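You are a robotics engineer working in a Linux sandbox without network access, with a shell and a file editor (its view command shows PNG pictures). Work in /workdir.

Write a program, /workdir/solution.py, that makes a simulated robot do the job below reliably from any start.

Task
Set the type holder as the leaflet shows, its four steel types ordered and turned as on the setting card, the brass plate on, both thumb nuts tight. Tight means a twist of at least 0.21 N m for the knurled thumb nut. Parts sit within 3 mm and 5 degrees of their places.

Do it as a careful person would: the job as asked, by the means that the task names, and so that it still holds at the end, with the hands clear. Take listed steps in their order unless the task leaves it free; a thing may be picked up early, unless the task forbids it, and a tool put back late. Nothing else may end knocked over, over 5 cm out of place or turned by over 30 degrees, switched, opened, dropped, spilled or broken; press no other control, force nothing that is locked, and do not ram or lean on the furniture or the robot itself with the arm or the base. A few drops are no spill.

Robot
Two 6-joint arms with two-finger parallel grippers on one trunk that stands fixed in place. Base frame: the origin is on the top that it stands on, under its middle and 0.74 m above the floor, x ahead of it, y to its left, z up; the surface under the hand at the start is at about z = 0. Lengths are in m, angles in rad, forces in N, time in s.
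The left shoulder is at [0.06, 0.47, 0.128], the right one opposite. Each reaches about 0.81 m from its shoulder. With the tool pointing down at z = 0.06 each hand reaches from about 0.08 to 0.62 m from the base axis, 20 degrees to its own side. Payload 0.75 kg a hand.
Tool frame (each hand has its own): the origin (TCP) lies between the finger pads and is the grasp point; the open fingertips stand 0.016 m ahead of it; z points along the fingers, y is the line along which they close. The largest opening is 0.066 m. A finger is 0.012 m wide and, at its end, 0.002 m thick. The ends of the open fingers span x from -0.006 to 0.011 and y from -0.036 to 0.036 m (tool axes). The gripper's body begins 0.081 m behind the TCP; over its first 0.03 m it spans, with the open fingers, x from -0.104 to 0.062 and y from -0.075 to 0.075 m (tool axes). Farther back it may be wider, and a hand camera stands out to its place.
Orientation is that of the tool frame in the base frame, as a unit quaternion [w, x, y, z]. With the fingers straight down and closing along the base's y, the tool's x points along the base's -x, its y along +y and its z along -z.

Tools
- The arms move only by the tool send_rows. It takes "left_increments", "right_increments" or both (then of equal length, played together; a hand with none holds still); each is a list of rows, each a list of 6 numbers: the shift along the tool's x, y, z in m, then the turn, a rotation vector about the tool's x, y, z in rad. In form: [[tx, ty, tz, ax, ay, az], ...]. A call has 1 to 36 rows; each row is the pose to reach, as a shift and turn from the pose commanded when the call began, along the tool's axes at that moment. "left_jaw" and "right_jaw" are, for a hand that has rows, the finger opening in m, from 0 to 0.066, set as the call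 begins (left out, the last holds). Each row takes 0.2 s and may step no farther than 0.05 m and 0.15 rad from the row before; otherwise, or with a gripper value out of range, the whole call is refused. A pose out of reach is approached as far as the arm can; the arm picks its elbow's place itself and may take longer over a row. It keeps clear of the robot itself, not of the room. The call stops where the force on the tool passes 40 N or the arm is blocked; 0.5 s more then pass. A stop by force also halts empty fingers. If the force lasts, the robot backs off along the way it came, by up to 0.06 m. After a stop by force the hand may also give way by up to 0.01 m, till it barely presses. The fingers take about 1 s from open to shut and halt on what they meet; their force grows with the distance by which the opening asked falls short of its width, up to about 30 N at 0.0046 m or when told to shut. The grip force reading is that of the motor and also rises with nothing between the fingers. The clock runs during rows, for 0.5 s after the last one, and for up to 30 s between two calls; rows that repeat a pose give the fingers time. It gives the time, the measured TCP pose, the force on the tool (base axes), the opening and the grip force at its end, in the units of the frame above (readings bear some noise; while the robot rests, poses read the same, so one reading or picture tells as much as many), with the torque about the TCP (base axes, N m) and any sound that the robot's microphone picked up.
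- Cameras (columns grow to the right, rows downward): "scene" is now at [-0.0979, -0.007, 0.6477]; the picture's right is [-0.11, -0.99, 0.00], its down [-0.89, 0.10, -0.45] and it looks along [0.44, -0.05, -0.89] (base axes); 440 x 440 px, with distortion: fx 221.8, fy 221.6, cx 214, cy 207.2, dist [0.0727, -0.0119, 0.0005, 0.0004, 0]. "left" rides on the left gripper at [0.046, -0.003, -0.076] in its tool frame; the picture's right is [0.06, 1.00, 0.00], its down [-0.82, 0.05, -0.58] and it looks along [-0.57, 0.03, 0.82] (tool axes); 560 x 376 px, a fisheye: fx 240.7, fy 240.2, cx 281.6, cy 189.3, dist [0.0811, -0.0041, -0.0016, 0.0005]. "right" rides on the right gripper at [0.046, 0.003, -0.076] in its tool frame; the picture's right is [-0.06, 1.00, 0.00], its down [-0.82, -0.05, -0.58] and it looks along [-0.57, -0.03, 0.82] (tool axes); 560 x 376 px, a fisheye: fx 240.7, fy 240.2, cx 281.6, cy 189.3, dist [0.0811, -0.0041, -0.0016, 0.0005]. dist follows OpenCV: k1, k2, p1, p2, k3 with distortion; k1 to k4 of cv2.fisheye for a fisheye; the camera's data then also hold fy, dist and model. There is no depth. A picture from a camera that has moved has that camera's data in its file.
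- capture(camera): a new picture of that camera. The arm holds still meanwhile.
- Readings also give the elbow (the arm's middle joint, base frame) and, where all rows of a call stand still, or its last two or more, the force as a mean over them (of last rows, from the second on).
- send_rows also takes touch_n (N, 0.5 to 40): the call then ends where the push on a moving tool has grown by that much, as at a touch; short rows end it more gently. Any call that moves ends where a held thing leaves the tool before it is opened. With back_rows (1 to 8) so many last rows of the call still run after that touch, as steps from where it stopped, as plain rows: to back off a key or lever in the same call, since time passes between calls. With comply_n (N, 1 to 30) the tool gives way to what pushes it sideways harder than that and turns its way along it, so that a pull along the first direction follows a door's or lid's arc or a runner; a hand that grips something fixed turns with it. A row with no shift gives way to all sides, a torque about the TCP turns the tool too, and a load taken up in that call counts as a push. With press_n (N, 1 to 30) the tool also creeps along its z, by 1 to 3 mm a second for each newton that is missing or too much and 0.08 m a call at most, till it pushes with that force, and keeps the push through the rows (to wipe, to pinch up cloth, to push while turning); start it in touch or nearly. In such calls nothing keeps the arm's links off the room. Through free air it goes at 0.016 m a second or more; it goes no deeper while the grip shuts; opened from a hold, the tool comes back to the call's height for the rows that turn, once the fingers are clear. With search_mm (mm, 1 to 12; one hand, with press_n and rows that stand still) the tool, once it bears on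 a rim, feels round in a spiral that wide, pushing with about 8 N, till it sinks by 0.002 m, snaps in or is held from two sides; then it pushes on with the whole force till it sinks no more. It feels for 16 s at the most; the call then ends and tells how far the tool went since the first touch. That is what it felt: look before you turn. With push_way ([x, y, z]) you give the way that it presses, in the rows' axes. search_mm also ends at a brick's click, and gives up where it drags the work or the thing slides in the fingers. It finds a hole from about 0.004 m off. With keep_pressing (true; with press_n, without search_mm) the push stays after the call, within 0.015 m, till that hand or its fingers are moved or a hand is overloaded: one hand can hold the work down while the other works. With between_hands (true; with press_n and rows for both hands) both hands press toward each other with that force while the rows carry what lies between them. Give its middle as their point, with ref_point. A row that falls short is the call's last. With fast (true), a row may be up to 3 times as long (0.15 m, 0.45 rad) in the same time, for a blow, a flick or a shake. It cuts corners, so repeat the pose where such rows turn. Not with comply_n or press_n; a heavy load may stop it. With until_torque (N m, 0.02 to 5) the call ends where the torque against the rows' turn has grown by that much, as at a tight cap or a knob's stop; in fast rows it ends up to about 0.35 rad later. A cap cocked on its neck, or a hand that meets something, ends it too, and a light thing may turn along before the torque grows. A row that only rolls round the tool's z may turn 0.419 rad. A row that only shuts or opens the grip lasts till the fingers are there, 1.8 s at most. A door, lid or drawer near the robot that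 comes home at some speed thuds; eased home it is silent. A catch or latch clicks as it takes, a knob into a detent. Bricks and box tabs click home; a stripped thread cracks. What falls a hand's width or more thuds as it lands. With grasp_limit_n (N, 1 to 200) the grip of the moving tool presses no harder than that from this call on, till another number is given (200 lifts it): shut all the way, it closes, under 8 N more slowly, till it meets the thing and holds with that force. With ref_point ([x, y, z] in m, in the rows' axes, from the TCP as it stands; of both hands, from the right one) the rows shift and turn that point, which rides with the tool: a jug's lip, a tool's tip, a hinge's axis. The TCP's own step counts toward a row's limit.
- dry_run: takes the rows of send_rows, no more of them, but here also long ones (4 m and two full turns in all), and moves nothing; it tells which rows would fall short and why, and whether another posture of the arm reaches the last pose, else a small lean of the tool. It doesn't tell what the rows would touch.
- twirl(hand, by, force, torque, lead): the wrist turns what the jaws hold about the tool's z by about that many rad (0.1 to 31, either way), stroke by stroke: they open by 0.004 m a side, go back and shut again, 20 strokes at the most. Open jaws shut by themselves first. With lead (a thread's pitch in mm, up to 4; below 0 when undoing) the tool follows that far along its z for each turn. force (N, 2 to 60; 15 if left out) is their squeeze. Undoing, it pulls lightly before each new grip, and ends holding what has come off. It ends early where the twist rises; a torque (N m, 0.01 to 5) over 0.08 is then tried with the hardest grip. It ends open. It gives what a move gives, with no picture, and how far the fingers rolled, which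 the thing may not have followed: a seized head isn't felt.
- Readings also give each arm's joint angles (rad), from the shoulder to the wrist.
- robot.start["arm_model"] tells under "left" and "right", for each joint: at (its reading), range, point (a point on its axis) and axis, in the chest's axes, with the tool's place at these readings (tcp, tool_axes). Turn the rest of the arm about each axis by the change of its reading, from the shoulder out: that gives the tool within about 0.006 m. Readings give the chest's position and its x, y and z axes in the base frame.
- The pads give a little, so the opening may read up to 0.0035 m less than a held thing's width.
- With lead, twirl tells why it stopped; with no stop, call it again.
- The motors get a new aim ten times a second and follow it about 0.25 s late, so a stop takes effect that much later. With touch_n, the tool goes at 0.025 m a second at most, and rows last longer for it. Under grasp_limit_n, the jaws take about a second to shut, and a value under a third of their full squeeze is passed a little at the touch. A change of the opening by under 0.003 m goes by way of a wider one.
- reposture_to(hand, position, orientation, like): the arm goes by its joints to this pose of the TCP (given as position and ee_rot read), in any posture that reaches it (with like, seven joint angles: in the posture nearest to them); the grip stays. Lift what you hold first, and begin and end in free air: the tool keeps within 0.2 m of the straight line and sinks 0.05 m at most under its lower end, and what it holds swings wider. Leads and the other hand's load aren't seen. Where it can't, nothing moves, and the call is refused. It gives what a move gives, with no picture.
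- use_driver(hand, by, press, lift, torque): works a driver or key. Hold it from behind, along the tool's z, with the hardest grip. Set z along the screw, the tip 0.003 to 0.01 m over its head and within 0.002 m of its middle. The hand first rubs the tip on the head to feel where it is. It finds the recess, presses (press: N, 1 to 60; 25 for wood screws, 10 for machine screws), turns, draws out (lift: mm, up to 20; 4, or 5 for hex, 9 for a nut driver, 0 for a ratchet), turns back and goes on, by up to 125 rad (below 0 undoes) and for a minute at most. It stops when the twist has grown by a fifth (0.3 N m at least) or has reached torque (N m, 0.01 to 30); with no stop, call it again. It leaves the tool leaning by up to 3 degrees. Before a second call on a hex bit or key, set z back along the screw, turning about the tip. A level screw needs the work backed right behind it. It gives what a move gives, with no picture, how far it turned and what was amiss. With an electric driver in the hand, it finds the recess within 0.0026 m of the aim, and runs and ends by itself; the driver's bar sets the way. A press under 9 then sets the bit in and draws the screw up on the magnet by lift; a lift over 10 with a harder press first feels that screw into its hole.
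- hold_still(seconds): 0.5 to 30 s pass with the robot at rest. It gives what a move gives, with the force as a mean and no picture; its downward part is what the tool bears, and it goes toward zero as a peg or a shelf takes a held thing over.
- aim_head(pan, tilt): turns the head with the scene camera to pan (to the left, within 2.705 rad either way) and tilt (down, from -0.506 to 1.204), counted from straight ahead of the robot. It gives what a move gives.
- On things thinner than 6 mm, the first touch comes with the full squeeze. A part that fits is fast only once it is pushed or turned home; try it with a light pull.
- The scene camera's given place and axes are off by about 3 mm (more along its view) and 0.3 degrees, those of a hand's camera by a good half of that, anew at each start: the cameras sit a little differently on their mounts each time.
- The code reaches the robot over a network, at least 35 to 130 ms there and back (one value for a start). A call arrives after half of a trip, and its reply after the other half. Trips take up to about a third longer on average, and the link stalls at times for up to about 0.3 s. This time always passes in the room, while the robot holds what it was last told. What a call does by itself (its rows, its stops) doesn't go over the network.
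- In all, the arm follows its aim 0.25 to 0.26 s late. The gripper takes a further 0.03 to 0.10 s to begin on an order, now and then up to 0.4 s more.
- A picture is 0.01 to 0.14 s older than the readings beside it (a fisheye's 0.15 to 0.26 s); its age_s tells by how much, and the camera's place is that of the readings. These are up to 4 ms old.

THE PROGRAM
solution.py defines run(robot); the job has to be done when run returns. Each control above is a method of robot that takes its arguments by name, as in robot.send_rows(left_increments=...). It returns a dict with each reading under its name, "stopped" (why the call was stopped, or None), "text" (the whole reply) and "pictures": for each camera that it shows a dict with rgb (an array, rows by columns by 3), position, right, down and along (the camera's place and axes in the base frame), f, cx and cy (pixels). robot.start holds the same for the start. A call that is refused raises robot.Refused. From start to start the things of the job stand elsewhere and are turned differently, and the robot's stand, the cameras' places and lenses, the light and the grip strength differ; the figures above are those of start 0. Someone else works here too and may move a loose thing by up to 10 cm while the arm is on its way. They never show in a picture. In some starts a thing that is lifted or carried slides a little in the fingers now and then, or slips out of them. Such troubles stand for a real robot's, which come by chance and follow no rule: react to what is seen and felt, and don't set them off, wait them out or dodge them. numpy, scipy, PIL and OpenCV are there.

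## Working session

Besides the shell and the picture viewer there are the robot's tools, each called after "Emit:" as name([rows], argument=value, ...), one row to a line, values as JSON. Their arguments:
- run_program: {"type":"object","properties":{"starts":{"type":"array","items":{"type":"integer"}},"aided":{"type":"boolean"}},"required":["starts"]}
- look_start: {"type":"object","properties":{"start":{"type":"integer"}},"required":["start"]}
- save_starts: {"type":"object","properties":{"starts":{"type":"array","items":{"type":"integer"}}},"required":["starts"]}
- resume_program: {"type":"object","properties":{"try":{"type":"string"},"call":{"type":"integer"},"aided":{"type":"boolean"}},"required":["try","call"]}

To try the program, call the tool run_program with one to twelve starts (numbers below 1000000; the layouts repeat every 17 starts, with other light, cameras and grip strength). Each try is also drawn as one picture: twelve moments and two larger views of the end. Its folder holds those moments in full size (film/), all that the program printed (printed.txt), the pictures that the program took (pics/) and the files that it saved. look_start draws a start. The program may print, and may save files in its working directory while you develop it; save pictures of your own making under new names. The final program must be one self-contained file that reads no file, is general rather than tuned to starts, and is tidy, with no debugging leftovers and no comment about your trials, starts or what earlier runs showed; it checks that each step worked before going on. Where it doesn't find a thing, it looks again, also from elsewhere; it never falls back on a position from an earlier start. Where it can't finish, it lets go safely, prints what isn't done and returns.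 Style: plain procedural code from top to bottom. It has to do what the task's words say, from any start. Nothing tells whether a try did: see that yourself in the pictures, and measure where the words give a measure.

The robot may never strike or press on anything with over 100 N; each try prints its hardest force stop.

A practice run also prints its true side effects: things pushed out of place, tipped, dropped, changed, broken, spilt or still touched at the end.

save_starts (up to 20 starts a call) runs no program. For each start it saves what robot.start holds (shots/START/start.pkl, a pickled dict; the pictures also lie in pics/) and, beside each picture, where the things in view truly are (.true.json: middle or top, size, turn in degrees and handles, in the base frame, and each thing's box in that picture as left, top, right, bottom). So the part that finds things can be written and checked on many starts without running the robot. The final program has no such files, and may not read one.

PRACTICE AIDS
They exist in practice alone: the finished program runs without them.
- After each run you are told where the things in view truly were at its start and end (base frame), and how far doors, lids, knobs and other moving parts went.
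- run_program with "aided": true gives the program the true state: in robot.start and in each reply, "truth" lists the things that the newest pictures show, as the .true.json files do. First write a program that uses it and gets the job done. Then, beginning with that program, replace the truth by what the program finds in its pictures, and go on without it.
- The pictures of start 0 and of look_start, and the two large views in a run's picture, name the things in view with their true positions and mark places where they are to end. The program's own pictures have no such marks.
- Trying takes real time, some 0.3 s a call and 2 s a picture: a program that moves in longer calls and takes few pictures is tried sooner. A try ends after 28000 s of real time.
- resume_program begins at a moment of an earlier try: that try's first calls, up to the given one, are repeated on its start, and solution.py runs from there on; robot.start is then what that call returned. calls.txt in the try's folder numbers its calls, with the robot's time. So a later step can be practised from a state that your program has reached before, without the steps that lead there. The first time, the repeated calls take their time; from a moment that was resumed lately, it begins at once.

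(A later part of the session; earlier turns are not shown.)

```bash
cd /workdir; cat src/00_head* src/10_arms* src/20_shapes* src/25_parts*
```

```text
"""Sets the type holder: four steel types, the brass plate and two thumb nuts."""
from functools import lru_cache

import cv2
import numpy as np
from scipy.spatial.transform import Rotation

HANDS = ("left", "right")
DOWN = np.diag([-1.0, 1.0, -1.0])
UP = np.array([0.0, 0.0, 1.0])
state = {}


class Trouble(Exception):
    """A step did not work; the message says which."""


# ---------------------------------------------------------------- poses

def turn(vector):
    return cv2.Rodrigues(np.array(vector, float))[0]


def turn_of(matrix):
    return Rotation.from_matrix(matrix).as_rotvec()


def frame(position=(0, 0, 0), axes=None):
    pose = np.eye(4)
    pose[:3, 3] = position
    if axes is not None:
        pose[:3, :3] = axes
    return pose


def upright(x, y, z, yaw):
    return frame((x, y, z), turn((0, 0, yaw)))


def inverse(pose):
    return frame(-pose[:3, :3].T @ pose[:3, 3], pose[:3, :3].T)


def apply(pose, points):
    return np.asarray(points, float) @ pose[:3, :3].T + pose[:3, 3]


def shifted(pose, shift):
    return frame(pose[:3, 3] + shift, pose[:3, :3])


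def nudged(pose, step):
    """The pose after a shift and turn along its own axes."""
    return pose @ frame(step[:3], turn(step[3:]))


def step_between(start, end):
    relative = inverse(start) @ end
    return np.r_[relative[:3, 3], turn_of(relative[:3, :3])]


def yaw_of(pose):
    return np.arctan2(pose[1, 0] - pose[0, 1], pose[0, 0] + pose[1, 1])


def levelled(pose, z):
    return upright(pose[0, 3], pose[1, 3], z, yaw_of(pose))


def distance(one, other):
    return np.linalg.norm(one[:3, 3] - other[:3, 3])


def wrap(angle):
    return (angle + np.pi) % (2 * np.pi) - np.pi


def unit(vectors):
    vectors = np.asarray(vectors, float)
    return vectors / np.maximum(np.linalg.norm(vectors, axis=-1, keepdims=True), 1e-12)


# ---------------------------------------------------------------- arms

JOINTS = [0, 1, 3, 4, 5, 6]
DEAD_BAND = np.array([0.0047, 0.0115, 0.0075, 0.003, 0.0015, 0.0055])
SMALLEST_STEP = np.array([0.0012, 0.002, 0.003, 0.003, 0.003, 0.003])


def set_up_arm(hand):
    """Notes the arm's joints. Their true angles differ from the readings by offsets that the pictures will tell."""
    start = state["robot"].start
    model, chest = start["arm_model"][hand], np.array(start["chest position"])
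    axes = Rotation.from_matrix(np.array(model["tool_axes"]).T).as_matrix()
    state[hand] = dict(
        at=np.array(model["at"])[JOINTS], range=np.array(model["range"])[JOINTS],
        point=np.array(model["point"])[JOINTS] + chest, axis=unit(np.array(model["axis"])[JOINTS]),
        tool=frame(np.array(model["tcp"]) + chest, axes), lead=np.zeros(6),
        offset=np.zeros(6), doubt=np.diag([0.01, 0.02, 0.03, 0.04, 0.05, 0.05]) ** 2, held=None)


def forward(hand, angles):
    """Tool pose and Jacobian at these joint angles."""
    arm = state[hand]
    pose, axes, points = np.eye(4), [], []
    for axis, point, angle in zip(arm["axis"], arm["point"], angles - arm["at"]):
        axes.append(pose[:3, :3] @ axis)
        points.append(apply(pose, point))
        matrix = turn(axis * angle)
        pose = pose @ frame(point - matrix @ point, matrix)
    pose = pose @ arm["tool"]
    return pose, np.c_[np.cross(axes, pose[:3, 3] - points), axes].T


def solve(hand, goal, angles=None):
    """Joint angles that give the pose, or None where there are none."""
    arm = state[hand]
    fresh = angles is None
    if fresh:
        wrist = goal[:3, 3] - 0.2 * goal[:3, 2] - arm["point"][0]
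        waist = np.arctan2(wrist[1], wrist[0]) * np.sign(arm["axis"][0][2])
        angles = np.array([waist, 0.2, 1.4, 0.0, 1.5, 0.0])
        roll = turn_of(forward(hand, angles)[0][:3, :3].T @ goal[:3, :3])[2]
        angles[5] = roll * np.sign(arm["axis"][5] @ arm["tool"][:3, 2])
    for _ in range(25):
        pose, jacobian = forward(hand, angles)
        error = np.r_[goal[:3, 3] - pose[:3, 3], turn_of(goal[:3, :3] @ pose[:3, :3].T)]
        if np.abs(error).max() < 1e-5:
            return np.r_[angles[:5], wrap(angles[5])] if fresh else angles
        step = np.linalg.solve(jacobian.T @ jacobian + 1e-6 * np.eye(6), jacobian.T @ error)
        angles = angles + step * min(1.0, 0.5 / np.abs(step).max())
    return None


def reading(hand, name):
    return state["reply"][hand + "_" + name]


def read_pose(hand):
    w, x, y, z = reading(hand, "ee_rot")
    return frame(reading(hand, "position"), Rotation.from_quat([x, y, z, w]).as_matrix())


def read_angles(hand, pose=None):
    """The joint readings, refined by the reading of the tool's pose."""
    angles = np.array(reading(hand, "joint angles"))[JOINTS]
    refined = solve(hand, read_pose(hand) if pose is None else pose, angles)
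    return angles if refined is None or np.abs(refined - angles).max() > 0.05 else refined


def tool_pose(hand):
    """Where the tool truly is."""
    return forward(hand, read_angles(hand) + state[hand]["offset"])[0]


def path_between(hand, start, end, fractions):
    """Poses on a straight line between two postures; the wrist rolls the way that stays within its range."""
    first, last = forward(hand, start)[0][:3, 3], forward(hand, end)[0][:3, 3]
    shoulder = state[hand]["point"][0]
    poses = []
    for s in fractions:
        pose = forward(hand, start + s * (end - start))[0]
        position = first + s * (last - first)
        a, b = position - shoulder, pose[:3, 3] - shoulder
        swing = wrap(np.arctan2(a[1], a[0]) - np.arctan2(b[1], b[0]))
        poses.append(frame(position, turn((0, 0, swing)) @ pose[:3, :3]))
    return poses


def rows_to(command, poses):
    """The rows that lead from the commanded pose through these poses; their turns run on past half a circle."""
    rows = [np.zeros(6)]
    for pose in poses:
        row = step_between(command, pose)
        other = row[3:] - 2 * np.pi * unit(row[3:])
        if np.linalg.norm(other - rows[-1][3:]) < np.linalg.norm(row[3:] - rows[-1][3:]):
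            row[3:] = other
        rows.append(row)
    return [row.tolist() for row in rows[1:]]


def send(hand, rows, jaw=None, **options):
    """Plays rows with one hand. Gives why they were stopped, or None."""
    options[hand + "_increments"] = np.array(rows, float).tolist()
    if jaw is not None:
        options[hand + "_jaw"] = float(jaw)
    state["reply"] = state["robot"].send_rows(**options)
    return state["reply"]["stopped"]


def move(hand, goal, stride=0.04, rest=0, **options):
    """Moves the tool straight to a pose; each joint's command leads by its dead band. Gives why it stopped, or None."""
    arm = state[hand]
    now, end = read_angles(hand), solve(hand, goal)
    if end is None:
        raise Trouble("a pose is out of the %s arm's reach" % hand)
    end = end - arm["offset"]
    lead = np.where(np.abs(end - now) > SMALLEST_STEP, np.sign(end - now) * DEAD_BAND, arm["lead"])
    fractions = np.linspace(0, 1, 13)
    poses = path_between(hand, now + lead, end + lead, fractions)
    steps = np.array([step_between(a, b) for a, b in zip(poses, poses[1:])])
    cost = np.maximum(np.linalg.norm(steps[:, :3], axis=1) / stride, np.linalg.norm(steps[:, 3:], axis=1) / 0.11) + 1e-9
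    marks = np.linspace(0, cost.sum(), int(cost.sum()) + 2)
    poses = path_between(hand, now + lead, end + lead, np.interp(marks, np.r_[0, np.cumsum(cost)], fractions))
    poses = poses[int(cost.sum() < 0.5):] + poses[-1:] * rest
    command, stopped = forward(hand, now + arm["lead"])[0], None
    while poses and not stopped:
        part, poses = poses[:26], poses[26:]
        stopped = send(hand, rows_to(command, part), **options)
        command = part[-1]
    after = read_angles(hand)
    slack, at_rim = np.clip(end + lead - after, -2 * DEAD_BAND, 2 * DEAD_BAND), np.sign(after - now) * DEAD_BAND
    share = np.interp(np.abs(after - now), [0.002, 0.004, 0.03], [0, 0.5, 1])
    arm["lead"] = slack + share * (at_rim - slack)
    return stopped


def settle(hand, goal, tolerance=0.0012, tries=3):
    """Brings the tool to a pose, correcting until the readings agree. Gives the distance that is left."""
    for attempt in range(tries + 1):
        error = step_between(goal, tool_pose(hand))
        left = max(np.linalg.norm(error[:3]), 0.05 * np.linalg.norm(error[3:]))
        if left < tolerance or attempt == tries:
            return left
        move(hand, goal, rest=1)


def set_jaw(hand, opening, **options):
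    send(hand, np.zeros((2, 6)), opening, **options)
    return reading(hand, "grip_width")


# ---------------------------------------------------------------- shapes
# A shape is a table of edge points and a list of solid boxes (x0, x1, y0, y1, z0, z1). A row of the table holds
# the place, the edge's direction, two normals that must both face the eye, whether the edge's left side is the
# brighter (1), the darker (-1) or either (0), the colour channel and a weight.

GREY, BRASS, RED = 0, 1, 2


def edge(start, end, faces, side=0, channel=GREY, weight=1.0, spacing=0.003):
    start, way = np.array(start, float), np.subtract(end, start)
    count = max(1, int(round(np.linalg.norm(way) / spacing))) * (weight > 0)
    places = start + ((np.arange(count) + 0.5) / max(count, 1))[:, None] * way
    return np.c_[places, np.tile(np.r_[unit(way), faces[0], faces[1], side, channel, weight], (count, 1))]


def mark(corners, **options):
    """The rim of a flat patch, its corners given anticlockwise as seen from its front."""
    corners = np.array(corners, float)
    normal = unit(np.cross(corners[1] - corners[0], corners[2] - corners[1]))
    return np.vstack([edge(a, b, (normal, normal), **options) for a, b in zip(corners, np.roll(corners, -1, 0))])


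def oblong(x0, x1, y0, y1, z):
    return np.array([(x0, y0, z), (x1, y0, z), (x1, y1, z), (x0, y1, z)], float)


def square(x, y, z, half):
    return oblong(x - half, x + half, y - half, y + half, z)


def circle(x, y, z, radius, count):
    angles = 2 * np.pi * np.arange(count) / count
    radius = radius / np.cos(np.pi / count)
    return np.c_[x + radius * np.cos(angles), y + radius * np.sin(angles), np.full(count, z)]


def prism(foot, top, inner=0.5, **options):
    """The edges of an upright prism: as its outline, and where two of its faces are seen to meet."""
    head = np.c_[foot[:, :2], np.full(len(foot), top)]
    normals = unit(np.cross(np.roll(foot, -1, 0) - foot, UP))
    rows = []
    for i in range(len(foot)):
        j = (i + 1) % len(foot)
        for a, b, left, right, weight in ((head[i], head[j], UP, normals[i], inner), (foot[j], foot[i], -UP, normals[i], inner),
                                          (foot[j], head[j], normals[i], normals[j], inner * (len(foot) == 4))):
            rows += [edge(a, b, (left, -right), **options), edge(b, a, (right, -left), **options),
                     edge(a, b, (left, right), **dict(options, side=0, channel=GREY, weight=weight))]
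    return np.vstack(rows)


def block(box, **options):
    return prism(oblong(*box[:5]), box[5], **options)


def corners_of(boxes):
    return np.array([(x, y, z) for box in boxes for x in box[0:2] for y in box[2:4] for z in box[4:6]])


def shape(edges, boxes):
    return dict(edges=np.vstack(edges), boxes=np.array(boxes, float).reshape(-1, 6))


def moved(form, pose):
    """The same shape, given in other axes."""
    edges = form["edges"].copy()
    edges[:, :12] = (edges[:, :12].reshape(-1, 3) @ pose[:3, :3].T).reshape(-1, 12)
    edges[:, :3] += pose[:3, 3]
    corners = apply(pose, corners_of(form["boxes"])).reshape(-1, 8, 3)
    return shape([edges], np.stack([corners.min(1), corners.max(1)], 2))


def joined(*forms):
    return shape([form["edges"] for form in forms], np.vstack([form["boxes"] for form in forms]))


# ---------------------------------------------------------------- the parts
# Each part's origin is under its middle. Turned by zero it stands as in the finished job.

SIGNS = ("K", "4", "3", "7")  # in the leaflet's order, which runs from right to left on the setting card
POCKETS = dict(zip(SIGNS, (-0.039, -0.013, 0.013, 0.039)))
STUDS = (-0.086, 0.086)
BLOCK_TOP, POCKET_FLOOR, PAD_TOP, THREAD_START, STUD_TOP = 0.04, 0.024, 0.05, 0.062, 0.0695
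SHANK, HEAD, SIGN_TOP = (-0.009, 0.009, -0.009, 0.009, 0, 0.026), (-0.0063, 0.0063, -0.0063, 0.0063, 0.026, 0.04), 0.0425
PLATE_BOX, NUT_RADIUS, NUT_HEIGHT = (-0.016, 0.016, -0.1, 0.1, 0, 0.006), 0.014, 0.015
STROKES = {  # the raised signs, as lines from (x, y) to (x, y) in mm
    "K": [(-5.5, -3.4, 5.5, -3.4), (5.1, 3.9, -1.0, -3.4), (0.8, -0.9, -5.3, 3.8)],
    "4": [(-5.6, 1.8, 5.8, 1.8), (5.3, 1.8, -1.5, -4.2), (-1.5, 4.5, -1.5, -4.5)],
    "3": [(-5.4, 3.3, 5.4, 3.3), (4.5, 4.2, 4.5, -4.1), (0.0, 3.3, 0.0, -2.3), (-4.4, 4.2, -4.4, -4.1)],
    "7": [(4.5, 4.4, 4.5, -4.1), (4.8, 3.6, -5.4, -1.3)]}
FINGER = np.array([(0.0184, 0.0252, -0.0358), (0.0085, 0.0, 0.0168), (-0.0017, 0.0, 0.0167), (-0.0275, 0.0072, -0.054)])
KNUCKLE = np.array([(-0.034, 0.008, -0.07), (0.0, 0.03, -0.08), (0.0211, 0.0239, -0.0714), (0.0259, 0.024, -0.0612),
                    (0.0296, 0.0237, -0.0562), (0.031, 0.0187, -0.0531), (0.030, 0.012, -0.051), (0.019, 0.021, -0.0275)])


def holder_shape():
    base, body = (-0.0419, 0.0419, -0.125, 0.125, 0, 0.01), (-0.0223, 0.0223, -0.1002, 0.1002, 0.01, BLOCK_TOP)
    pads = [(-0.016, 0.016, y - 0.014, y + 0.014, BLOCK_TOP, PAD_TOP) for y in STUDS]
    studs = [(-0.002, 0.002, y - 0.002, y + 0.002, PAD_TOP, STUD_TOP) for y in STUDS]
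    edges = [block(base, side=-1, inner=0, spacing=0.005), block(body, weight=0.5, spacing=0.005)]
    edges += [block(pad, weight=0.4, inner=0.4, spacing=0.005) for pad in pads]
    edges += [mark(square(0, y, BLOCK_TOP, 0.0097), weight=0.6) for y in POCKETS.values()]
    edges += [prism(circle(0, y, PAD_TOP, 0.0026, 10), STUD_TOP, weight=0.4, inner=0.2, spacing=0.004) for y in STUDS]
    for x in (-0.0332, 0.0332):
        for y in (-0.1166, 0.1166):
            edges += [mark(circle(x, y, 0.0119, 0.0045, 8), side=1), mark(circle(x, y, 0.0119, 0.0017, 6), side=-1)]
    edges.append(mark(oblong(-0.0385, -0.0245, 0.0602, 0.096, 0.01), side=1, channel=RED, spacing=0.004))
    return shape(edges, [base, body] + pads + studs)


def stroke_corners(stroke):
    start, end = np.reshape(stroke, (2, 2)) / 1000
    aside = unit(end - start)[::-1] * (-0.001, 0.001)
    return np.c_[[start - aside, end - aside, end + aside, start + aside], np.full(4, SIGN_TOP)]


def type_shape(sign=None):
    edges = [block(SHANK, spacing=0.002), block(HEAD, side=-1, spacing=0.002)]
    strokes = [stroke_corners(stroke) for stroke in STROKES.get(sign, [])]
    for corners in strokes:
        rim = mark(corners, side=1, weight=0.5, spacing=0.0015)
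        covered = [any(cv2.pointPolygonTest(np.float32(1000 * other[:, :2]), tuple(1000 * point[:2]), True) > -0.6
                       for other in strokes if other is not corners) for point in rim]
        edges.append(rim[~np.array(covered)])
    return shape(edges, [SHANK, HEAD, (-0.0055, 0.0055, -0.0045, 0.0045, HEAD[5], SIGN_TOP)])


def plate_shape():
    edges = [block(PLATE_BOX, side=1, channel=BRASS, spacing=0.004)]
    edges += [mark(square(0, y, PLATE_BOX[5], 0.0073), side=-1, weight=0.6) for y in POCKETS.values()]
    edges += [mark(circle(0, y, PLATE_BOX[5], 0.0035, 10), weight=0.6) for y in STUDS]
    return shape(edges, [PLATE_BOX])


def nut_shape():
    edges = [prism(circle(0, 0, 0, 0.0137, 24), NUT_HEIGHT, inner=0, weight=0.15), mark(circle(0, 0, NUT_HEIGHT, 0.0137, 36)),
             mark(circle(0, 0, NUT_HEIGHT, 0.0037, 12), side=-1, weight=1.3)]
    return shape(edges, [(-x, x, -y, y, 0, NUT_HEIGHT) for x, y in ((0.0128, 0.005), (0.0097, 0.0097), (0.005, 0.0128))])


def tray_shape():
    body = (-0.047, 0.047, -0.052, 0.052, 0, 0.015)
    edges = [block(body, side=1, inner=0, spacing=0.006)]
    edges += [mark(square(x, y, body[5], 0.011), side=-1, spacing=0.006) for x in (-0.0273, 0.0273) for y in (-0.0293, 0.0293)]
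    return shape(edges, [body, (-0.012, 0.012, -0.075, 0.075, 0, 0.007)])


def sheet_shape(half, depth, height):
    """A sheet that leans back, its origin in the middle of its foot."""
    return shape([mark([(0, half, 0), (0, -half, 0), (depth, -half, height), (depth, half, height)], side=1, spacing=0.02)], [])


def finger_shape(opening):
    edges = []
    for side in (1, -1):
        corners = (FINGER + (0, opening / 2, 0)) * (1, side, 1)
        corners[0] += 0.35 * (corners[1] - corners[0])
        corners[3] += 0.2 * (corners[2] - corners[3])
        corners = corners[::side]
        edges += [edge(a, b, (-UP, -UP), side=-1, spacing=0.002)[1:-1] for a, b in zip(corners, corners[1:])]
    return shape(edges, [])


FALLEN = frame((-0.02, 0, SHANK[1]), turn((0, np.pi / 2, 0)))  # a type that lies with its head along x
SHEETS = dict(leaflet=(0.212, 0.15, 0.265), card=(0.151, 0.098, 0.179))
SHAPES = dict(holder=holder_shape(), tray=tray_shape(), plate=plate_shape(), nut=nut_shape(), type=type_shape(),
              fallen=moved(type_shape(), FALLEN))
SHAPES.update({sign: type_shape(sign) for sign in SIGNS})
SHAPES.update({name: sheet_shape(*size) for name, size in SHEETS.items()})
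```

```bash
cd /workdir; cat src/30_vision* src/40_looking*
```

```text
# ---------------------------------------------------------------- pictures

def camera_of(picture):
    axes = np.c_[picture["right"], picture["down"], picture["along"]]
    return frame(picture["position"], Rotation.from_matrix(axes).as_matrix())


def project(view, points, pose=np.eye(4)):
    """The pixels at which points are seen; they are given in the axes of the pose."""
    x, y, z = np.moveaxis(apply(inverse(view["camera"]) @ pose, points), -1, 0)
    k = view["dist"]
    if view["model"] == "fisheye":
        radius = np.hypot(x, y) + 1e-12
        angle = np.minimum(np.arctan2(radius, z), 1.6)
        a = angle * angle
        scale = angle * (1 + a * (k[0] + a * (k[1] + a * (k[2] + a * k[3])))) / radius
        u, v = x * scale, y * scale
    else:
        x, y = x / np.maximum(z, 0.01), y / np.maximum(z, 0.01)
        a = np.minimum(x * x + y * y, 2.5)
        scale = 1 + a * (k[0] + a * (k[1] + a * k[4]))
        u = x * scale + 2 * k[2] * x * y + k[3] * (a + 2 * x * x)
        v = y * scale + k[2] * (a + 2 * y * y) + 2 * k[3] * x * y
    return np.stack([view["f"] * u + view["cx"], view["fy"] * v + view["cy"]], -1)


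def view_of(picture, camera):
    """A picture made ready for edge work: the slopes of its brightness, yellowness and redness."""
    rgb = picture["rgb"].astype(np.float32)
    grey = rgb.mean(2)
    mask = np.zeros(grey.shape, np.uint8)
    cv2.circle(mask, (int(picture["cx"]), int(picture["cy"])), int(picture["f"] * (1.13 if picture["model"] == "fisheye" else 2)), 1, -1)
    mask[:2] = mask[-2:] = mask[:, :2] = mask[:, -2:] = 0
    lit = rgb[::4, ::4][grey[::4, ::4] > 0.7 * grey.mean()]
    red, green, blue = cv2.split(rgb * (np.median(lit) / np.median(lit, axis=0)).astype(np.float32))
    layers = cv2.GaussianBlur(np.dstack([grey, (red + 2 * green) / 3 - blue, red - (green + blue) / 2]), (0, 0), 0.6)
    level = cv2.GaussianBlur(grey, (0, 0), 2.5) + 0.25 * float(np.median(lit))
    slope = [cv2.Scharr(layers, cv2.CV_32F, 1 - k, k) / 32 for k in (0, 1)]
    return dict(picture, camera=camera, mask=mask, grey=grey, slope=slope, level=level, maps={})


def blanked(view, solids, margin=2):
    """The view without what lies in or behind these solids, each given by its corners."""
    mask = view["mask"].copy()
    for corners in solids:
        between = corners[:, None, None] + np.linspace(0, 1, 5)[:, None] * (corners[None, :, None] - corners[:, None, None])
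        hull = cv2.convexHull(np.round(project(view, between.reshape(-1, 3))).astype(np.int32))
        cv2.fillPoly(mask, [hull], 0)
        cv2.polylines(mask, [hull], True, 0, 2 * margin)
    return dict(view, mask=mask)


def sample(image, pixels):
    flat = np.asarray(pixels, np.float32).reshape(len(pixels), -1, 2)
    values = cv2.remap(image, flat, None, cv2.INTER_LINEAR, borderMode=cv2.BORDER_REPLICATE)
    return values.reshape(pixels.shape[:-1] + image.shape[2:])


def nearest(view, pixels):
    height, width = view["mask"].shape
    return np.clip(pixels[..., 1] + 0.5, 0, height - 1).astype(int), np.clip(pixels[..., 0] + 0.5, 0, width - 1).astype(int)


def outline(view, form, pose):
    """The shape's edge points that face the camera and that it doesn't hide itself, with their pixels and normals."""
    eye = apply(inverse(pose), view["camera"][:3, 3])
    edges = form["edges"]
    sight = eye - edges[:, :3]
    facing = ((sight * edges[:, 6:9]).sum(1) > 0) & ((sight * edges[:, 9:12]).sum(1) > 0)
    edges, sight = edges[facing], sight[facing, None] + 1e-9
    a = (form["boxes"][:, 0::2] + 2e-4 - edges[:, None, :3]) / sight
    b = (form["boxes"][:, 1::2] - 2e-4 - edges[:, None, :3]) / sight
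    enter, leave = np.minimum(a, b).max(2), np.maximum(a, b).min(2)
    edges = edges[~((leave > np.maximum(enter, 0.002)) & (enter < 1)).any(1)]
    pixels = project(view, edges[:, :3], pose)
    along = unit(project(view, edges[:, :3] + 1e-4 * edges[:, 3:6], pose) - pixels)
    return edges, pixels, along[:, ::-1] * (1, -1)


def strength(contrast):
    contrast = np.maximum(contrast, 0)
    return contrast ** 2 / (contrast ** 2 + 0.025 ** 2)


def match(view, edges, pixels, normals, reach):
    """For each edge point the offset along its normal to the likeliest edge in the picture, and that edge's strength."""
    offsets = np.arange(-reach - 0.5, reach + 0.51, 0.5)
    spots = pixels[:, None] + offsets[:, None] * normals[:, None]
    tangents = normals[:, None, ::-1] * (1, -1)
    rows, channel = np.arange(len(edges)), edges[:, 13].astype(int)
    slope = sum(sample(view["slope"][k], spots + t * tangents)[rows, :, channel] * normals[:, k:k + 1]
                for k in (0, 1) for t in (-1, 0, 1)) / 3
    slope = np.where(edges[:, 12:13] == 0, np.abs(slope), slope * edges[:, 12:13])
    power = strength(slope / sample(view["level"], spots)) * view["mask"][nearest(view, spots)]
    peak = (slope[:, 1:-1] >= slope[:, :-2]) & (slope[:, 1:-1] > slope[:, 2:])
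    merit = peak * power[:, 1:-1] * np.maximum(slope[:, 1:-1], 0) ** 0.3 * np.exp(-(offsets[1:-1] / (0.7 * reach)) ** 2)
    best = merit.argmax(1) + 1
    a, b, c = slope[rows, best - 1], slope[rows, best], slope[rows, best + 1]
    fine = np.clip(0.25 * (a - c) / np.minimum(a - 2 * b + c, -1e-6), -0.25, 0.25)
    return offsets[best] + fine, power[rows, best] * (merit.max(1) > 0)


def fit(view, form, pose, expected, doubt, reaches=(4, 3, 2, 2)):
    """Moves the shape until its edges lie on the picture's, held to the expected pose by the covariance `doubt`.
    Gives the pose, the share of its edges that was found, and how firmly they fix the pose."""
    prior = np.linalg.inv(doubt)
    score, firmness = 0.0, np.zeros((6, 6))
    for reach in reaches:
        edges, pixels, normals = outline(view, form, pose)
        seen = view["mask"][nearest(view, pixels)] > 0
        if seen.sum() < 10:
            return pose, 0.0, np.zeros((6, 6))
        unseen = edges[~seen, 14].sum()
        edges, pixels, normals = edges[seen], pixels[seen], normals[seen]
        offsets, power = match(view, edges, pixels, normals, reach)
        places = edges[:, :3]
        push = np.array([((project(view, places + 1e-5 * axis, pose) - pixels) * normals).sum(1) for axis in np.eye(3)]).T / 1e-5
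        slope = np.c_[push, np.cross(places, push)]
        pull, step = prior @ step_between(expected, pose), np.zeros(6)
        for scale in (0.6, 0.4, 0.3, 0.25):
            weight = edges[:, 14] * power / (1 + ((slope @ step - offsets) / (scale * reach)) ** 2) ** 2
            firmness = (slope.T * weight) @ slope
            step = np.linalg.solve(firmness + prior, (slope.T * weight) @ offsets - pull)
        pose = nudged(pose, step)
        score = (edges[:, 14] * power * np.exp(-(slope @ step - offsets) ** 2)).sum() / (edges[:, 14].sum() + 0.1 * unseen)
    return pose, score, firmness


def edge_maps(view, blur):
    """Blurred edge directions as complex numbers: signed for each channel, and last of all unsigned."""
    if blur not in view["maps"]:
        slope = np.moveaxis(view["slope"][0] + 1j * view["slope"][1], 2, 0) / view["level"]
        size = np.abs(slope) + 1e-6
        signed = slope / size * strength(size / 1.5)
        maps = np.concatenate([signed, signed[:1] * slope[:1] / size[:1]]).astype(np.complex64)
        view["maps"][blur] = np.array([cv2.GaussianBlur(m.real, (0, 0), blur) + 1j * cv2.GaussianBlur(m.imag, (0, 0), blur) for m in maps])
    return view["maps"][blur]


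def sweep(view, form, poses, reach, spacing, count=1):
    """Slides the shape over a level grid around each pose. Gives the poses at which its edges agree best with the picture."""
    line = np.arange(-reach, reach + 1e-9, spacing)
    shifts = np.array([(x, y, 0.0) for x in line for y in line])
    maps = edge_maps(view, 0.8 if spacing * view["f"] / distance(poses[len(poses) // 2], view["camera"]) < 3 else 1.8)
    results = []
    for pose in poses:
        edges, _, normals = outline(view, form, pose)
        thin = 1 + len(edges) // 130
        edges, normals = edges[::thin], normals[::thin, 0] - 1j * normals[::thin, 1]
        v, u = nearest(view, project(view, apply(pose, edges[:, :3]) + shifts[:, None]))
        layer = np.where(edges[:, 12] == 0, 3, edges[:, 13]).astype(int)
        seen = view["mask"][v, u] * edges[:, 14]
        agreement = (maps[layer, v, u] * np.where(edges[:, 12] == 0, normals, edges[:, 12]) * normals).real
        scores = (agreement * seen).sum(1) / (seen.sum(1) + 0.2 * edges[:, 14].sum() + 1e-9)
        results.append((scores.max(), shifted(pose, shifts[scores.argmax()])))
    results.sort(key=lambda result: -result[0])
    return [pose for _, pose in results[:count]]


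# ---------------------------------------------------------------- looking

FIXED = np.array([0.0003, 0.0003, 0.0003, 0.001, 0.001, 0.001])
LOOSE = np.array([0.02, 0.02, 0.0003, 0.002, 0.002, 0.3])


def set_up_camera(hand):
    picture = state["robot"].start["pictures"][hand]
    given = inverse(read_pose(hand)) @ camera_of(picture)
    state[hand].update(given_mount=given, mount=given, mount_score=0.6, last=read_angles(hand))
    measure_mount(hand, picture)


def measure_mount(hand, picture):
    """Measures where the camera sits on the hand from the fingers in its picture, where they show better than before."""
    arm = state[hand]
    view, form = view_of(picture, arm["given_mount"]), finger_shape(reading(hand, "grip_width"))
    starts = [frame((x, y, z)) for x in (-0.003, 0, 0.003) for y in (-0.0015, 0.0015) for z in (-0.003, 0, 0.003)]
    fits = [fit(view, form, start, np.eye(4), np.diag([0.003] * 3 + [0.0001] * 3) ** 2, (6, 4, 3, 2)) for start in starts]
    fingers, score, _ = max(fits, key=lambda result: result[1])
    note("mount", hand, fingers[:3, 3] * 1e3, score)
    if score > arm["mount_score"]:
        arm.update(mount=inverse(fingers) @ arm["given_mount"], mount_score=score)


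def hand_view(hand, picture):
    arm = state[hand]
    view = view_of(picture, arm["mount"])
    for side in (1, -1):
        corners = (np.vstack([FINGER[1:], KNUCKLE]) + (0, reading(hand, "grip_width") / 2, 0)) * (1, side, 1)
        border = np.vstack([np.linspace(a, b, 12) for a, b in zip(corners, np.roll(corners, -1, 0))])
        border = np.round(project(view, border)).astype(np.int32)
        cv2.fillPoly(view["mask"], [border], 0)
        cv2.polylines(view["mask"], [border], True, 0, 6)
    angles = read_angles(hand, camera_of(picture) @ inverse(arm["given_mount"]))
    arm["doubt"] = arm["doubt"] + np.diag([0.002 + 0.008 * min(1.0, np.abs(angles - arm["last"]).max())] * 6) ** 2
    arm["last"] = angles
    return dict(view, hand=hand, angles=angles, camera=forward(hand, angles + arm["offset"])[0] @ arm["mount"])


def snap(hand):
    return hand_view(hand, state["robot"].capture(camera=hand)["pictures"][hand])


def slip_of(view, pose):
    """How a thing seems to shift and turn, along its own axes, with each joint's offset."""
    tool, jacobian = forward(view["hand"], view["angles"] + state[view["hand"]]["offset"])
    shift = jacobian[:3] + np.cross(jacobian[3:].T, pose[:3, 3] - tool[:3, 3]).T
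    return -np.r_[pose[:3, :3].T @ shift, pose[:3, :3].T @ jacobian[3:]]


def sighting(view, form, starts, spread, expected=None, reaches=(4, 3, 2, 2)):
    """The best fit of a shape in a picture, from several first guesses."""
    found = []
    for start in starts:
        prior = start if expected is None else expected
        slip, doubt = None, np.diag(spread + 3 * FIXED) ** 2
        if "hand" in view:
            slip = slip_of(view, prior)
            doubt = slip @ state[view["hand"]]["doubt"] @ slip.T + np.diag(spread) ** 2
        pose, score, firmness = fit(view, form, start, prior, doubt, reaches)
        found.append(dict(pose=pose, score=score, firmness=firmness, expected=prior, doubt=doubt, slip=slip))
    return max(found, key=lambda seen: seen["score"])


def learn(view, seen):
    """Corrects the arm's joint offsets, and the view with them, by a sighting. Gives the thing's pose."""
    arm = state[view["hand"]]
    gain = arm["doubt"] @ seen["slip"].T @ np.linalg.inv(seen["doubt"])
    left = np.linalg.inv(np.linalg.inv(seen["doubt"]) + seen["firmness"])
    arm["offset"] = arm["offset"] + gain @ step_between(seen["expected"], seen["pose"])
    arm["doubt"] = arm["doubt"] - gain @ (seen["doubt"] - left) @ gain.T
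    before = view["camera"]
    view["camera"] = forward(view["hand"], view["angles"] + arm["offset"])[0] @ arm["mount"]
    return view["camera"] @ inverse(before) @ seen["pose"]


def search_table(view, name, xs, ys, z, yaws):
    """Looks for a large thing all over a stretch of the table. Gives its pose, or None."""
    tiles = [upright(x, y, z, yaw) for x in np.arange(xs[0] + 0.07, xs[1] + 0.07, 0.14)
             for y in np.arange(ys[0] + 0.07, ys[1] + 0.07, 0.14) for yaw in yaws]
    fits = [fit(view, SHAPES[name], pose, pose, np.diag(LOOSE + FIXED * 3) ** 2, (5, 4, 3, 2, 2))
            for pose in sweep(view, SHAPES[name], tiles, 0.07, 0.01, 6)]
    pose, score, _ = max(fits, key=lambda result: result[1])
    return upright(*pose[:2, 3], z, yaw_of(pose)) if score > 0.35 else None


def busy_spots(view, solids):
    """Places on the table where the picture shows something small that is none of the known solids, likeliest first."""
    xs, ys = np.arange(-0.12, 0.56, 0.002), np.arange(-0.6, 0.6, 0.002)
    pixels = project(view, np.dstack(np.meshgrid(xs, ys, [0.018], indexing="ij")))
    clear = blanked(view, solids, 1)["mask"][nearest(view, pixels)]
    table = cv2.GaussianBlur(np.log(sample(view["grey"], pixels) + 40), (0, 0), 0.8)
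    slope = (cv2.Scharr(table, cv2.CV_32F, 1, 0) + 1j * cv2.Scharr(table, cv2.CV_32F, 0, 1)) / 32 * clear
    size = np.abs(slope) + 1e-9
    power = np.maximum(np.sqrt(size) - 0.06, 0)
    doubled = power * (slope / size) ** 2
    total, along, across = [cv2.GaussianBlur(np.float32(layer), (0, 0), 4.5) for layer in (power, doubled.real, doubled.imag)]
    detail = total - 1.1 * np.hypot(along, across)
    peaks = np.argwhere((detail == cv2.dilate(detail, np.ones((11, 11)))) & (detail > 0.008))
    return [np.array([xs[i], ys[j], 0]) for i, j in sorted(peaks, key=lambda peak: -detail[tuple(peak)])]


def small_thing_at(view, spot, reach, kinds):
    """The sighting of whichever kind of thing fits best near a spot."""
    found = []
    for kind in kinds:
        yaws = dict(type=np.arange(5) * np.pi / 10, fallen=np.arange(16) * np.pi / 8, nut=[0])[kind]
        starts = sweep(view, SHAPES[kind], [upright(*spot, yaw) for yaw in yaws], reach, 0.002, 2)
        found.append(dict(sighting(view, SHAPES[kind], starts, LOOSE), kind=kind))
    return max(found, key=lambda seen: seen["score"])


def drawn_sign(sign, grain):
    drawn = np.zeros((34, 34), np.float32)
    for stroke in STROKES[sign]:
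        cv2.fillPoly(drawn, [np.round((stroke_corners(stroke)[:, 1::-1] / grain + 16.5) * 16).astype(np.int32)], 1.0, shift=4)
    return cv2.GaussianBlur(drawn, (0, 0), 1.3)[3:-3, 3:-3]


def read_sign(view, spot, reach, signs=SIGNS, grain=0.0004):
    """Looks for the sign of a type that stands near a spot. Gives the likeness, the sign and the type's pose."""
    half = int(reach / grain)
    line = (np.arange(2 * half + 28) - half - 13.5) * grain
    grid = np.dstack(np.meshgrid(line, line, [SIGN_TOP], indexing="ij"))
    drawings = {sign: drawn_sign(sign, grain) for sign in signs}
    readings = []
    for yaw in np.arange(9) * np.pi / 18:
        pixels = project(view, grid, upright(*spot, yaw))
        patch, clear = sample(view["grey"], pixels), view["mask"][nearest(view, pixels[13:-14, 13:-14])]
        for sign in signs:
            for quarter in range(4):
                likeness = cv2.matchTemplate(patch, np.rot90(drawings[sign], quarter).copy(), cv2.TM_CCOEFF_NORMED) * clear
                i, j = np.unravel_index(likeness.argmax(), likeness.shape)
                pose = upright(*spot, yaw) @ upright((i - half) * grain, (j - half) * grain, 0, quarter * np.pi / 2)
                readings.append((likeness[i, j], sign, pose))
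    return max(readings, key=lambda result: result[0])
```

```bash
cd /workdir; cat src/50_room* src/60_finding*
```

```text
# ---------------------------------------------------------------- room to move

TRAVEL_HEIGHT = 0.14
OPEN = 0.05


def robot_solids():
    """The head's post and the arms' feet, as poses with boxes."""
    solids = [(frame((0, 0, 0.06), turn((0, -0.3, 0))), [(-0.022, 0.022, -0.022, 0.022, 0, 0.45)])]
    for yaw in np.arange(4) * np.pi / 4:
        solids.append((upright(0, 0, 0, yaw), [(-0.043, 0.043, -0.018, 0.018, 0, 0.04), (-0.03, 0.03, -0.012, 0.012, 0, 0.08)]))
        solids += [(upright(*state[hand]["point"][0][:2], 0, yaw), [(-0.104, 0.104, -0.043, 0.043, 0, 0.012),
                                                                    (-0.066, 0.066, -0.027, 0.027, 0, 0.08)]) for hand in HANDS]
    return solids + [(frame(state[hand]["point"][0] * (1, 1, 0)), [(-0.22, 0, -0.07, 0.07, 0, 0.08)]) for hand in HANDS]


def sheet_solid(name, pose):
    half, depth, height = SHEETS[name]
    return pose @ frame(axes=turn((0, np.arctan2(depth, height), 0))), [(0, 0.06, -half, half, 0, np.hypot(depth, height))]


def shape_of(thing):
    return SHAPES[thing["name"]]


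def solids(*but):
    """All that is known to stand on the table."""
    return state["fixed"] + [(thing["pose"], shape_of(thing)["boxes"]) for thing in state["things"] + state["done"]
                             if not any(thing is other for other in but)]


def hulls(these):
    return [apply(pose, corners_of([box])) for pose, boxes in these for box in boxes]


@lru_cache(maxsize=16)
def gripper_points(opening):
    """Points on the fingers and on the gripper's body, in the tool's axes."""
    points = []
    for rise in np.r_[np.arange(0, 0.04, 0.004), 0.046, 0.055, 0.07]:
        front, back, thick = -0.003 - 0.37 * rise, 0.009 + 0.19 * rise, 0.002 + 0.44 * min(rise, 0.055)
        for x, y in ((front, 0), (front, 0.5 * thick), ((front + back) / 2, 0), ((front + back) / 2, 0.8 * thick), (back, 0), (back, thick)):
            points += [(x, side * (opening / 2 + y), 0.0168 - rise) for side in (1, -1)]
    rim = oblong(-0.104, 0.07, -0.075, 0.075, 0)
    rim = np.vstack([np.linspace(a, b, 8, endpoint=False) for a, b in zip(rim, np.roll(rim, -1, 0))])
    return np.vstack([points, rim - 0.079 * UP, rim * 0.5 - 0.079 * UP, rim - 0.115 * UP, rim * 0.35 - 0.2 * UP])


def clearance(points, these):
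    """How far the nearest of the points keeps from the solids."""
    least = 1.0
    for pose, boxes in these:
        boxes = np.array(boxes)
        local = apply(inverse(pose), points)[:, None]
        outside = np.maximum(boxes[:, 0::2] - local, local - boxes[:, 1::2])
        least = min(least, (np.linalg.norm(np.maximum(outside, 0), axis=2) + np.minimum(outside.max(2), 0)).min())
    return least


def posture(hand, pose, bend=0.45):
    """Joint angles for a pose that lies well within the arm's reach, else None."""
    arm = state[hand]
    if np.linalg.norm(pose[:3, 3] - 0.205 * pose[:3, 2] - arm["point"][1]) > 0.62:
        return None
    angles = solve(hand, pose)
    if angles is None or angles[2] < bend or abs(angles[4]) < 0.3:
        return None
    inside = (angles - arm["offset"] > arm["range"][:, 0] + 0.07) & (angles - arm["offset"] < arm["range"][:, 1] - 0.07)
    return angles if inside.all() else None


def within_reach(hand, pose):
    """The pose, leaned outward as far as the arm needs to get there; None where that doesn't help."""
    axis = unit(np.cross(pose[:3, 3] - state[hand]["point"][0], UP))
    for lean in np.arange(0, 0.65, 0.08):
        leaned = frame(pose[:3, 3], turn(axis * lean) @ pose[:3, :3])
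        if posture(hand, leaned, 0.4) is not None:
            return leaned
    return None


def raised(hand, pose, height=TRAVEL_HEIGHT):
    return within_reach(hand, shifted(pose, UP * max(0, height - pose[2, 3])))


def tool_over(x, y, z, yaw):
    return frame((x, y, z), turn((0, 0, yaw)) @ DOWN)


def bearing(hand, point):
    """The tool's yaw at which the wrist is not rolled."""
    away = np.asarray(point)[:2] - state[hand]["point"][0][:2]
    return np.arctan2(away[1], away[0])


def course(hand, route):
    """Poses along a route from where the tool is, closely spaced."""
    stations = [read_angles(hand) + state[hand]["offset"]] + [solve(hand, pose) for pose in route]
    poses = []
    for start, end in zip(stations, stations[1:]):
        poses += path_between(hand, start, end, np.linspace(0, 1, 2 + int(np.abs(end - start).max() / 0.25))[1:])
    return poses


def robot_allows(hand, poses):
    """Asks the robot whether the arm gets through these poses without meeting the robot itself."""
    poses = [poses[i] for i in np.unique(np.linspace(0, len(poses) - 1, 36).round().astype(int))]
    angles, read = read_angles(hand) + state[hand]["offset"], []
    for pose in poses:
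        angles = solve(hand, pose, angles)
        if angles is None:
            return False
        read.append(forward(hand, angles - state[hand]["offset"])[0])
    try:
        reply = state["robot"].dry_run(**{hand + "_increments": rows_to(read_pose(hand), read)})
    except state["robot"].Refused:
        return False
    note("dry run:", reply["text"][:300]) if "fall short" in reply["text"] else 0
    return "fall short" not in reply["text"]


def routes(hand, goal):
    """Ways to a pose through the free space over the table, the plainest first."""
    here = tool_pose(hand)
    for height in (TRAVEL_HEIGHT, TRAVEL_HEIGHT + 0.06):
        up, over = raised(hand, here, height), raised(hand, goal, height)
        if over is None:
            continue
        first = [] if up is None or here[2, 3] > height - 0.015 else [up]
        last = [over, goal] if goal[2, 3] < height - 0.001 else [goal]
        yield first + last
        for x, y in ((0.21, 0.2), (0.17, 0.25), (0.24, 0.08), (0.27, 0.3)):
            place = (x, np.sign(state[hand]["point"][0][1]) * y)
            rolls = [solve(hand, pose)[5] for pose in (here, over)]
            yield first + [tool_over(*place, height, bearing(hand, place) + roll) for roll in rolls] + last


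def free_route(hand, goal, jaw=None):
    """A way to a pose on which the tool, and what it holds, touch nothing; None where there is none."""
    held = state[hand]["held"]
    points = gripper_points(max(jaw or 0, round(reading(hand, "grip_width"), 3)))
    if held:
        points = np.vstack([points, apply(held["in_hand"], shape_of(held)["edges"][::9, :3])])
    around = solids()
    for route in routes(hand, goal):
        high = [pose for pose in course(hand, route) if pose[2, 3] > TRAVEL_HEIGHT - 0.02]
        if all(clearance(apply(pose, points), around) > 0.008 for pose in high) and robot_allows(hand, course(hand, route)):
            return route
    return None


def follow(hand, route, jaw=None):
    for pose in route:
        last = pose is route[-1]
        stopped = move(hand, pose, rest=2 * last, jaw=jaw if last or pose is not route[0] else None)
        if stopped:
            raise Trouble("the %s arm was stopped on its way (%s)" % (hand, stopped))


def travel(hand, goal, jaw=None):
    route = None if goal is None else free_route(hand, goal, jaw)
    if not route:
        raise Trouble("the %s arm has no free way" % hand)
    follow(hand, route, jaw)


def park(hand):
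    x, y = state[hand]["point"][0][:2] + (0.16, 0)
    if np.linalg.norm(tool_pose(hand)[:3, 3] - (x, y, 0.3)) > 0.04:
        travel(hand, tool_over(x, y, 0.3, 0))


def use(hand):
    """Gets the other arm out of this one's way."""
    park(HANDS[hand == "left"])


# ---------------------------------------------------------------- finding things

HEAD_POSES = ((0.0, 1.1), (0.3, 0.95), (-0.3, 0.95))
REST = [(-0.023, 0.023, -0.068, 0.068, 0, 0.005), (-0.023, 0.023, -0.068, -0.054, 0, 0.014), (-0.023, 0.023, 0.054, 0.068, 0, 0.014)]


def scene_view(pan, tilt):
    for hand in HANDS:
        park(hand)
    if np.abs(np.subtract(state["reply"]["head pan, tilt"], (pan, tilt))).max() > 0.02:
        state["robot"].aim_head(pan=pan, tilt=tilt)
        state["reply"] = state["robot"].hold_still(seconds=0.5)
    picture = state["robot"].capture(camera="scene")["pictures"]["scene"]
    arms = [corners_of([(-0.15, 0.12, y - 0.06, y + 0.06, 0, 0.45)]) for y in (state[hand]["point"][0][1] for hand in HANDS)]
    return blanked(view_of(picture, camera_of(picture)), arms)


def without_sheets(view):
    return blanked(view, hulls(solid for solid in state["fixed"] if solid[1][0][5] > 0.15))


def find_fixtures():
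    """Finds the leaflet, the card, the holder, the tray and the plate on its rest with the scene camera."""
    wanted = dict(leaflet=((0.2, 0.6), (-0.45, 0.45), 0, np.arange(-0.5, 0.51, 0.1)),
                  card=((0.2, 0.6), (-0.45, 0.45), 0, np.arange(-0.5, 0.51, 0.1)),
                  holder=((0.05, 0.4), (-0.2, 0.3), 0, np.arange(-0.2, 0.21, 0.1)),
                  tray=((0.05, 0.4), (0.0, 0.5), 0, [-0.15, 0, 0.15]),
                  plate=((-0.05, 0.45), (-0.45, 0.2), REST[1][5], np.arange(-1.5, 1.6, 0.2)))
    for head_pose in HEAD_POSES:
        view = scene_view(*head_pose)
        for name in list(wanted):
            pose = search_table(without_sheets(view), name, *wanted[name])
            if pose is None:
                continue
            del wanted[name]
            state[name] = pose
            if name in SHEETS:
                state["fixed"].append(sheet_solid(name, pose))
            elif name == "plate":
                state["things"].append(dict(name="plate", pose=pose))
                state["fixed"].append((levelled(pose, 0), REST))
            else:
                state["fixed"].append((pose, SHAPES[name]["boxes"]))
        if not wanted:
            break
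    note("fixtures missing", list(wanted)) if wanted else 0
    if "holder" in wanted or "plate" in wanted:
        raise Trouble("the holder or the plate was not found")
    return view


def calibrate(hand):
    """Learns the arm's joint offsets from a look along the holder."""
    use(hand)
    holder, side = state["holder"], np.sign(state[hand]["point"][0][1])
    doubt = state[hand]["doubt"]
    for along, height in ((0.085, 0.15), (0.12, 0.19), (0.06, 0.2)):
        x, y, _ = apply(holder, (0, side * along, 0))
        travel(hand, within_reach(hand, tool_over(max(x, 0.14), y, height, -side * np.pi / 2)), jaw=OPEN)
        picture = state["robot"].capture(camera=hand)["pictures"][hand]
        measure_mount(hand, picture)
        view = hand_view(hand, picture)
        guesses = [holder @ upright(0, 0, z, yaw) for yaw in np.arange(-0.1, 0.11, 0.05) for z in (-0.008, 0, 0.008)]
        seen = sighting(view, SHAPES["holder"], sweep(view, SHAPES["holder"], guesses, 0.036, 0.003, 4), FIXED, holder, (12, 8, 6, 4, 3, 2, 2))
        note("calibrate", hand, mm(step_between(holder, seen["pose"])), seen["score"])
        if seen["score"] > 0.5:
            learn(view, seen)
            state[hand]["doubt"] = doubt
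            learn(view, sighting(view, SHAPES["holder"], [holder], FIXED, holder))
            return
    raise Trouble("the %s hand's camera did not find the holder" % hand)


def hover_over(spot, height, roll):
    """Takes the nearer hand over a spot, so that its camera sees what is there. Gives the hand, or None."""
    for lean in (0, 0.25, 0.5):
        for hand in sorted(HANDS, key=lambda hand: np.linalg.norm(spot[:2] - state[hand]["point"][0][:2])):
            yaw = bearing(hand, spot)
            for more in (0, 0.8, -0.8, 1.6, -1.6):
                axes = turn((0, 0, yaw)) @ turn((0, -lean, 0)) @ turn((0, 0, roll + more)) @ DOWN
                pose = frame(spot - height * axes[:, 2], axes)
                if posture(hand, pose, 0.4) is not None and clearance(apply(pose, gripper_points(OPEN)), solids()) > 0.02:
                    use(hand)
                    route = free_route(hand, pose, OPEN)
                    if route:
                        follow(hand, route, OPEN)
                        return hand
    return None


def examine(view, spot, reach=0.022):
    """Notes the type or nut that a hand's picture shows near a spot."""
    view = blanked(view, hulls(solid for solid in solids() if solid[1][0][5] < 0.035 and distance(solid[0], frame(spot)) < 0.2), 0)
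    seen = small_thing_at(view, spot, reach, ("fallen", "nut"))
    likeness, sign, pose = read_sign(view, spot, reach)
    if likeness > 0.78:
        seen = max(seen, dict(sighting(view, SHAPES[sign], [pose], LOOSE), kind=sign), key=lambda one: one["score"])
    note("examine", spot * 1e3, seen["kind"], seen["score"], sign, float(likeness))
    if seen["score"] > 0.43:
        state["things"] = [thing for thing in state["things"] if thing["name"] != seen["kind"] or seen["kind"] not in SIGNS]
        state["things"].append(dict(name=seen["kind"], pose=levelled(learn(view, seen), spot[2])))


def count(*names):
    return sum(thing["name"] in names for thing in state["things"] + state["done"])


def all_found():
    return count("fallen", *SIGNS) >= len(SIGNS) and count("nut") >= len(STUDS)


def find_small_things(view, height=0.13, roll=0.0):
    """Looks closely at each likely spot in a picture until all types and nuts are known."""
    clear = blanked(view, hulls(solids()), 0)
    spots = [small_thing_at(clear, spot, 0.024, ("type", "fallen", "nut")) for spot in busy_spots(view, hulls(solids()))[:12]]
    for seen in spots:
        spot = seen["pose"][:3, 3] * (1, 1, 0)
        if not all_found() and seen["score"] > 0.4 and clearance([spot + 0.01 * UP], solids()) > 0.004:
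            hand = hover_over(spot, height, roll)
            if hand:
                examine(snap(hand), spot)


def find_plate(view):
    """Looks for the plate on its rest or on the table."""
    pose = search_table(without_sheets(view), "plate", (-0.05, 0.5), (-0.5, 0.4), 0.007, np.arange(-1.5, 1.6, 0.2))
    if pose is not None:
        on_rest = clearance([pose[:3, 3] * (1, 1, 0)], [(levelled(state["plate"], 0), REST)]) < 0.003
        state["things"].append(dict(name="plate", pose=levelled(pose, REST[1][5] * on_rest)))


def loose(*names):
    return [thing for thing in state["things"] if thing["name"] in names]


def find(*names):
    """The loose things with these names. Where none is known, the table is searched, each time from elsewhere."""
    for attempt, head_pose in enumerate(HEAD_POSES):
        if loose(*names):
            break
        note("search", names, attempt)
        if attempt:
            state["things"] = loose("plate")
        view = scene_view(*head_pose)
        if not count("plate"):
            find_plate(view)
        if not all_found():
            find_small_things(view, (0.13, 0.11, 0.15)[attempt], (0, 0.7, -0.7)[attempt])
    if not loose(*names):
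        raise Trouble("the %s was not found" % names[0])
    return loose(*names)
```

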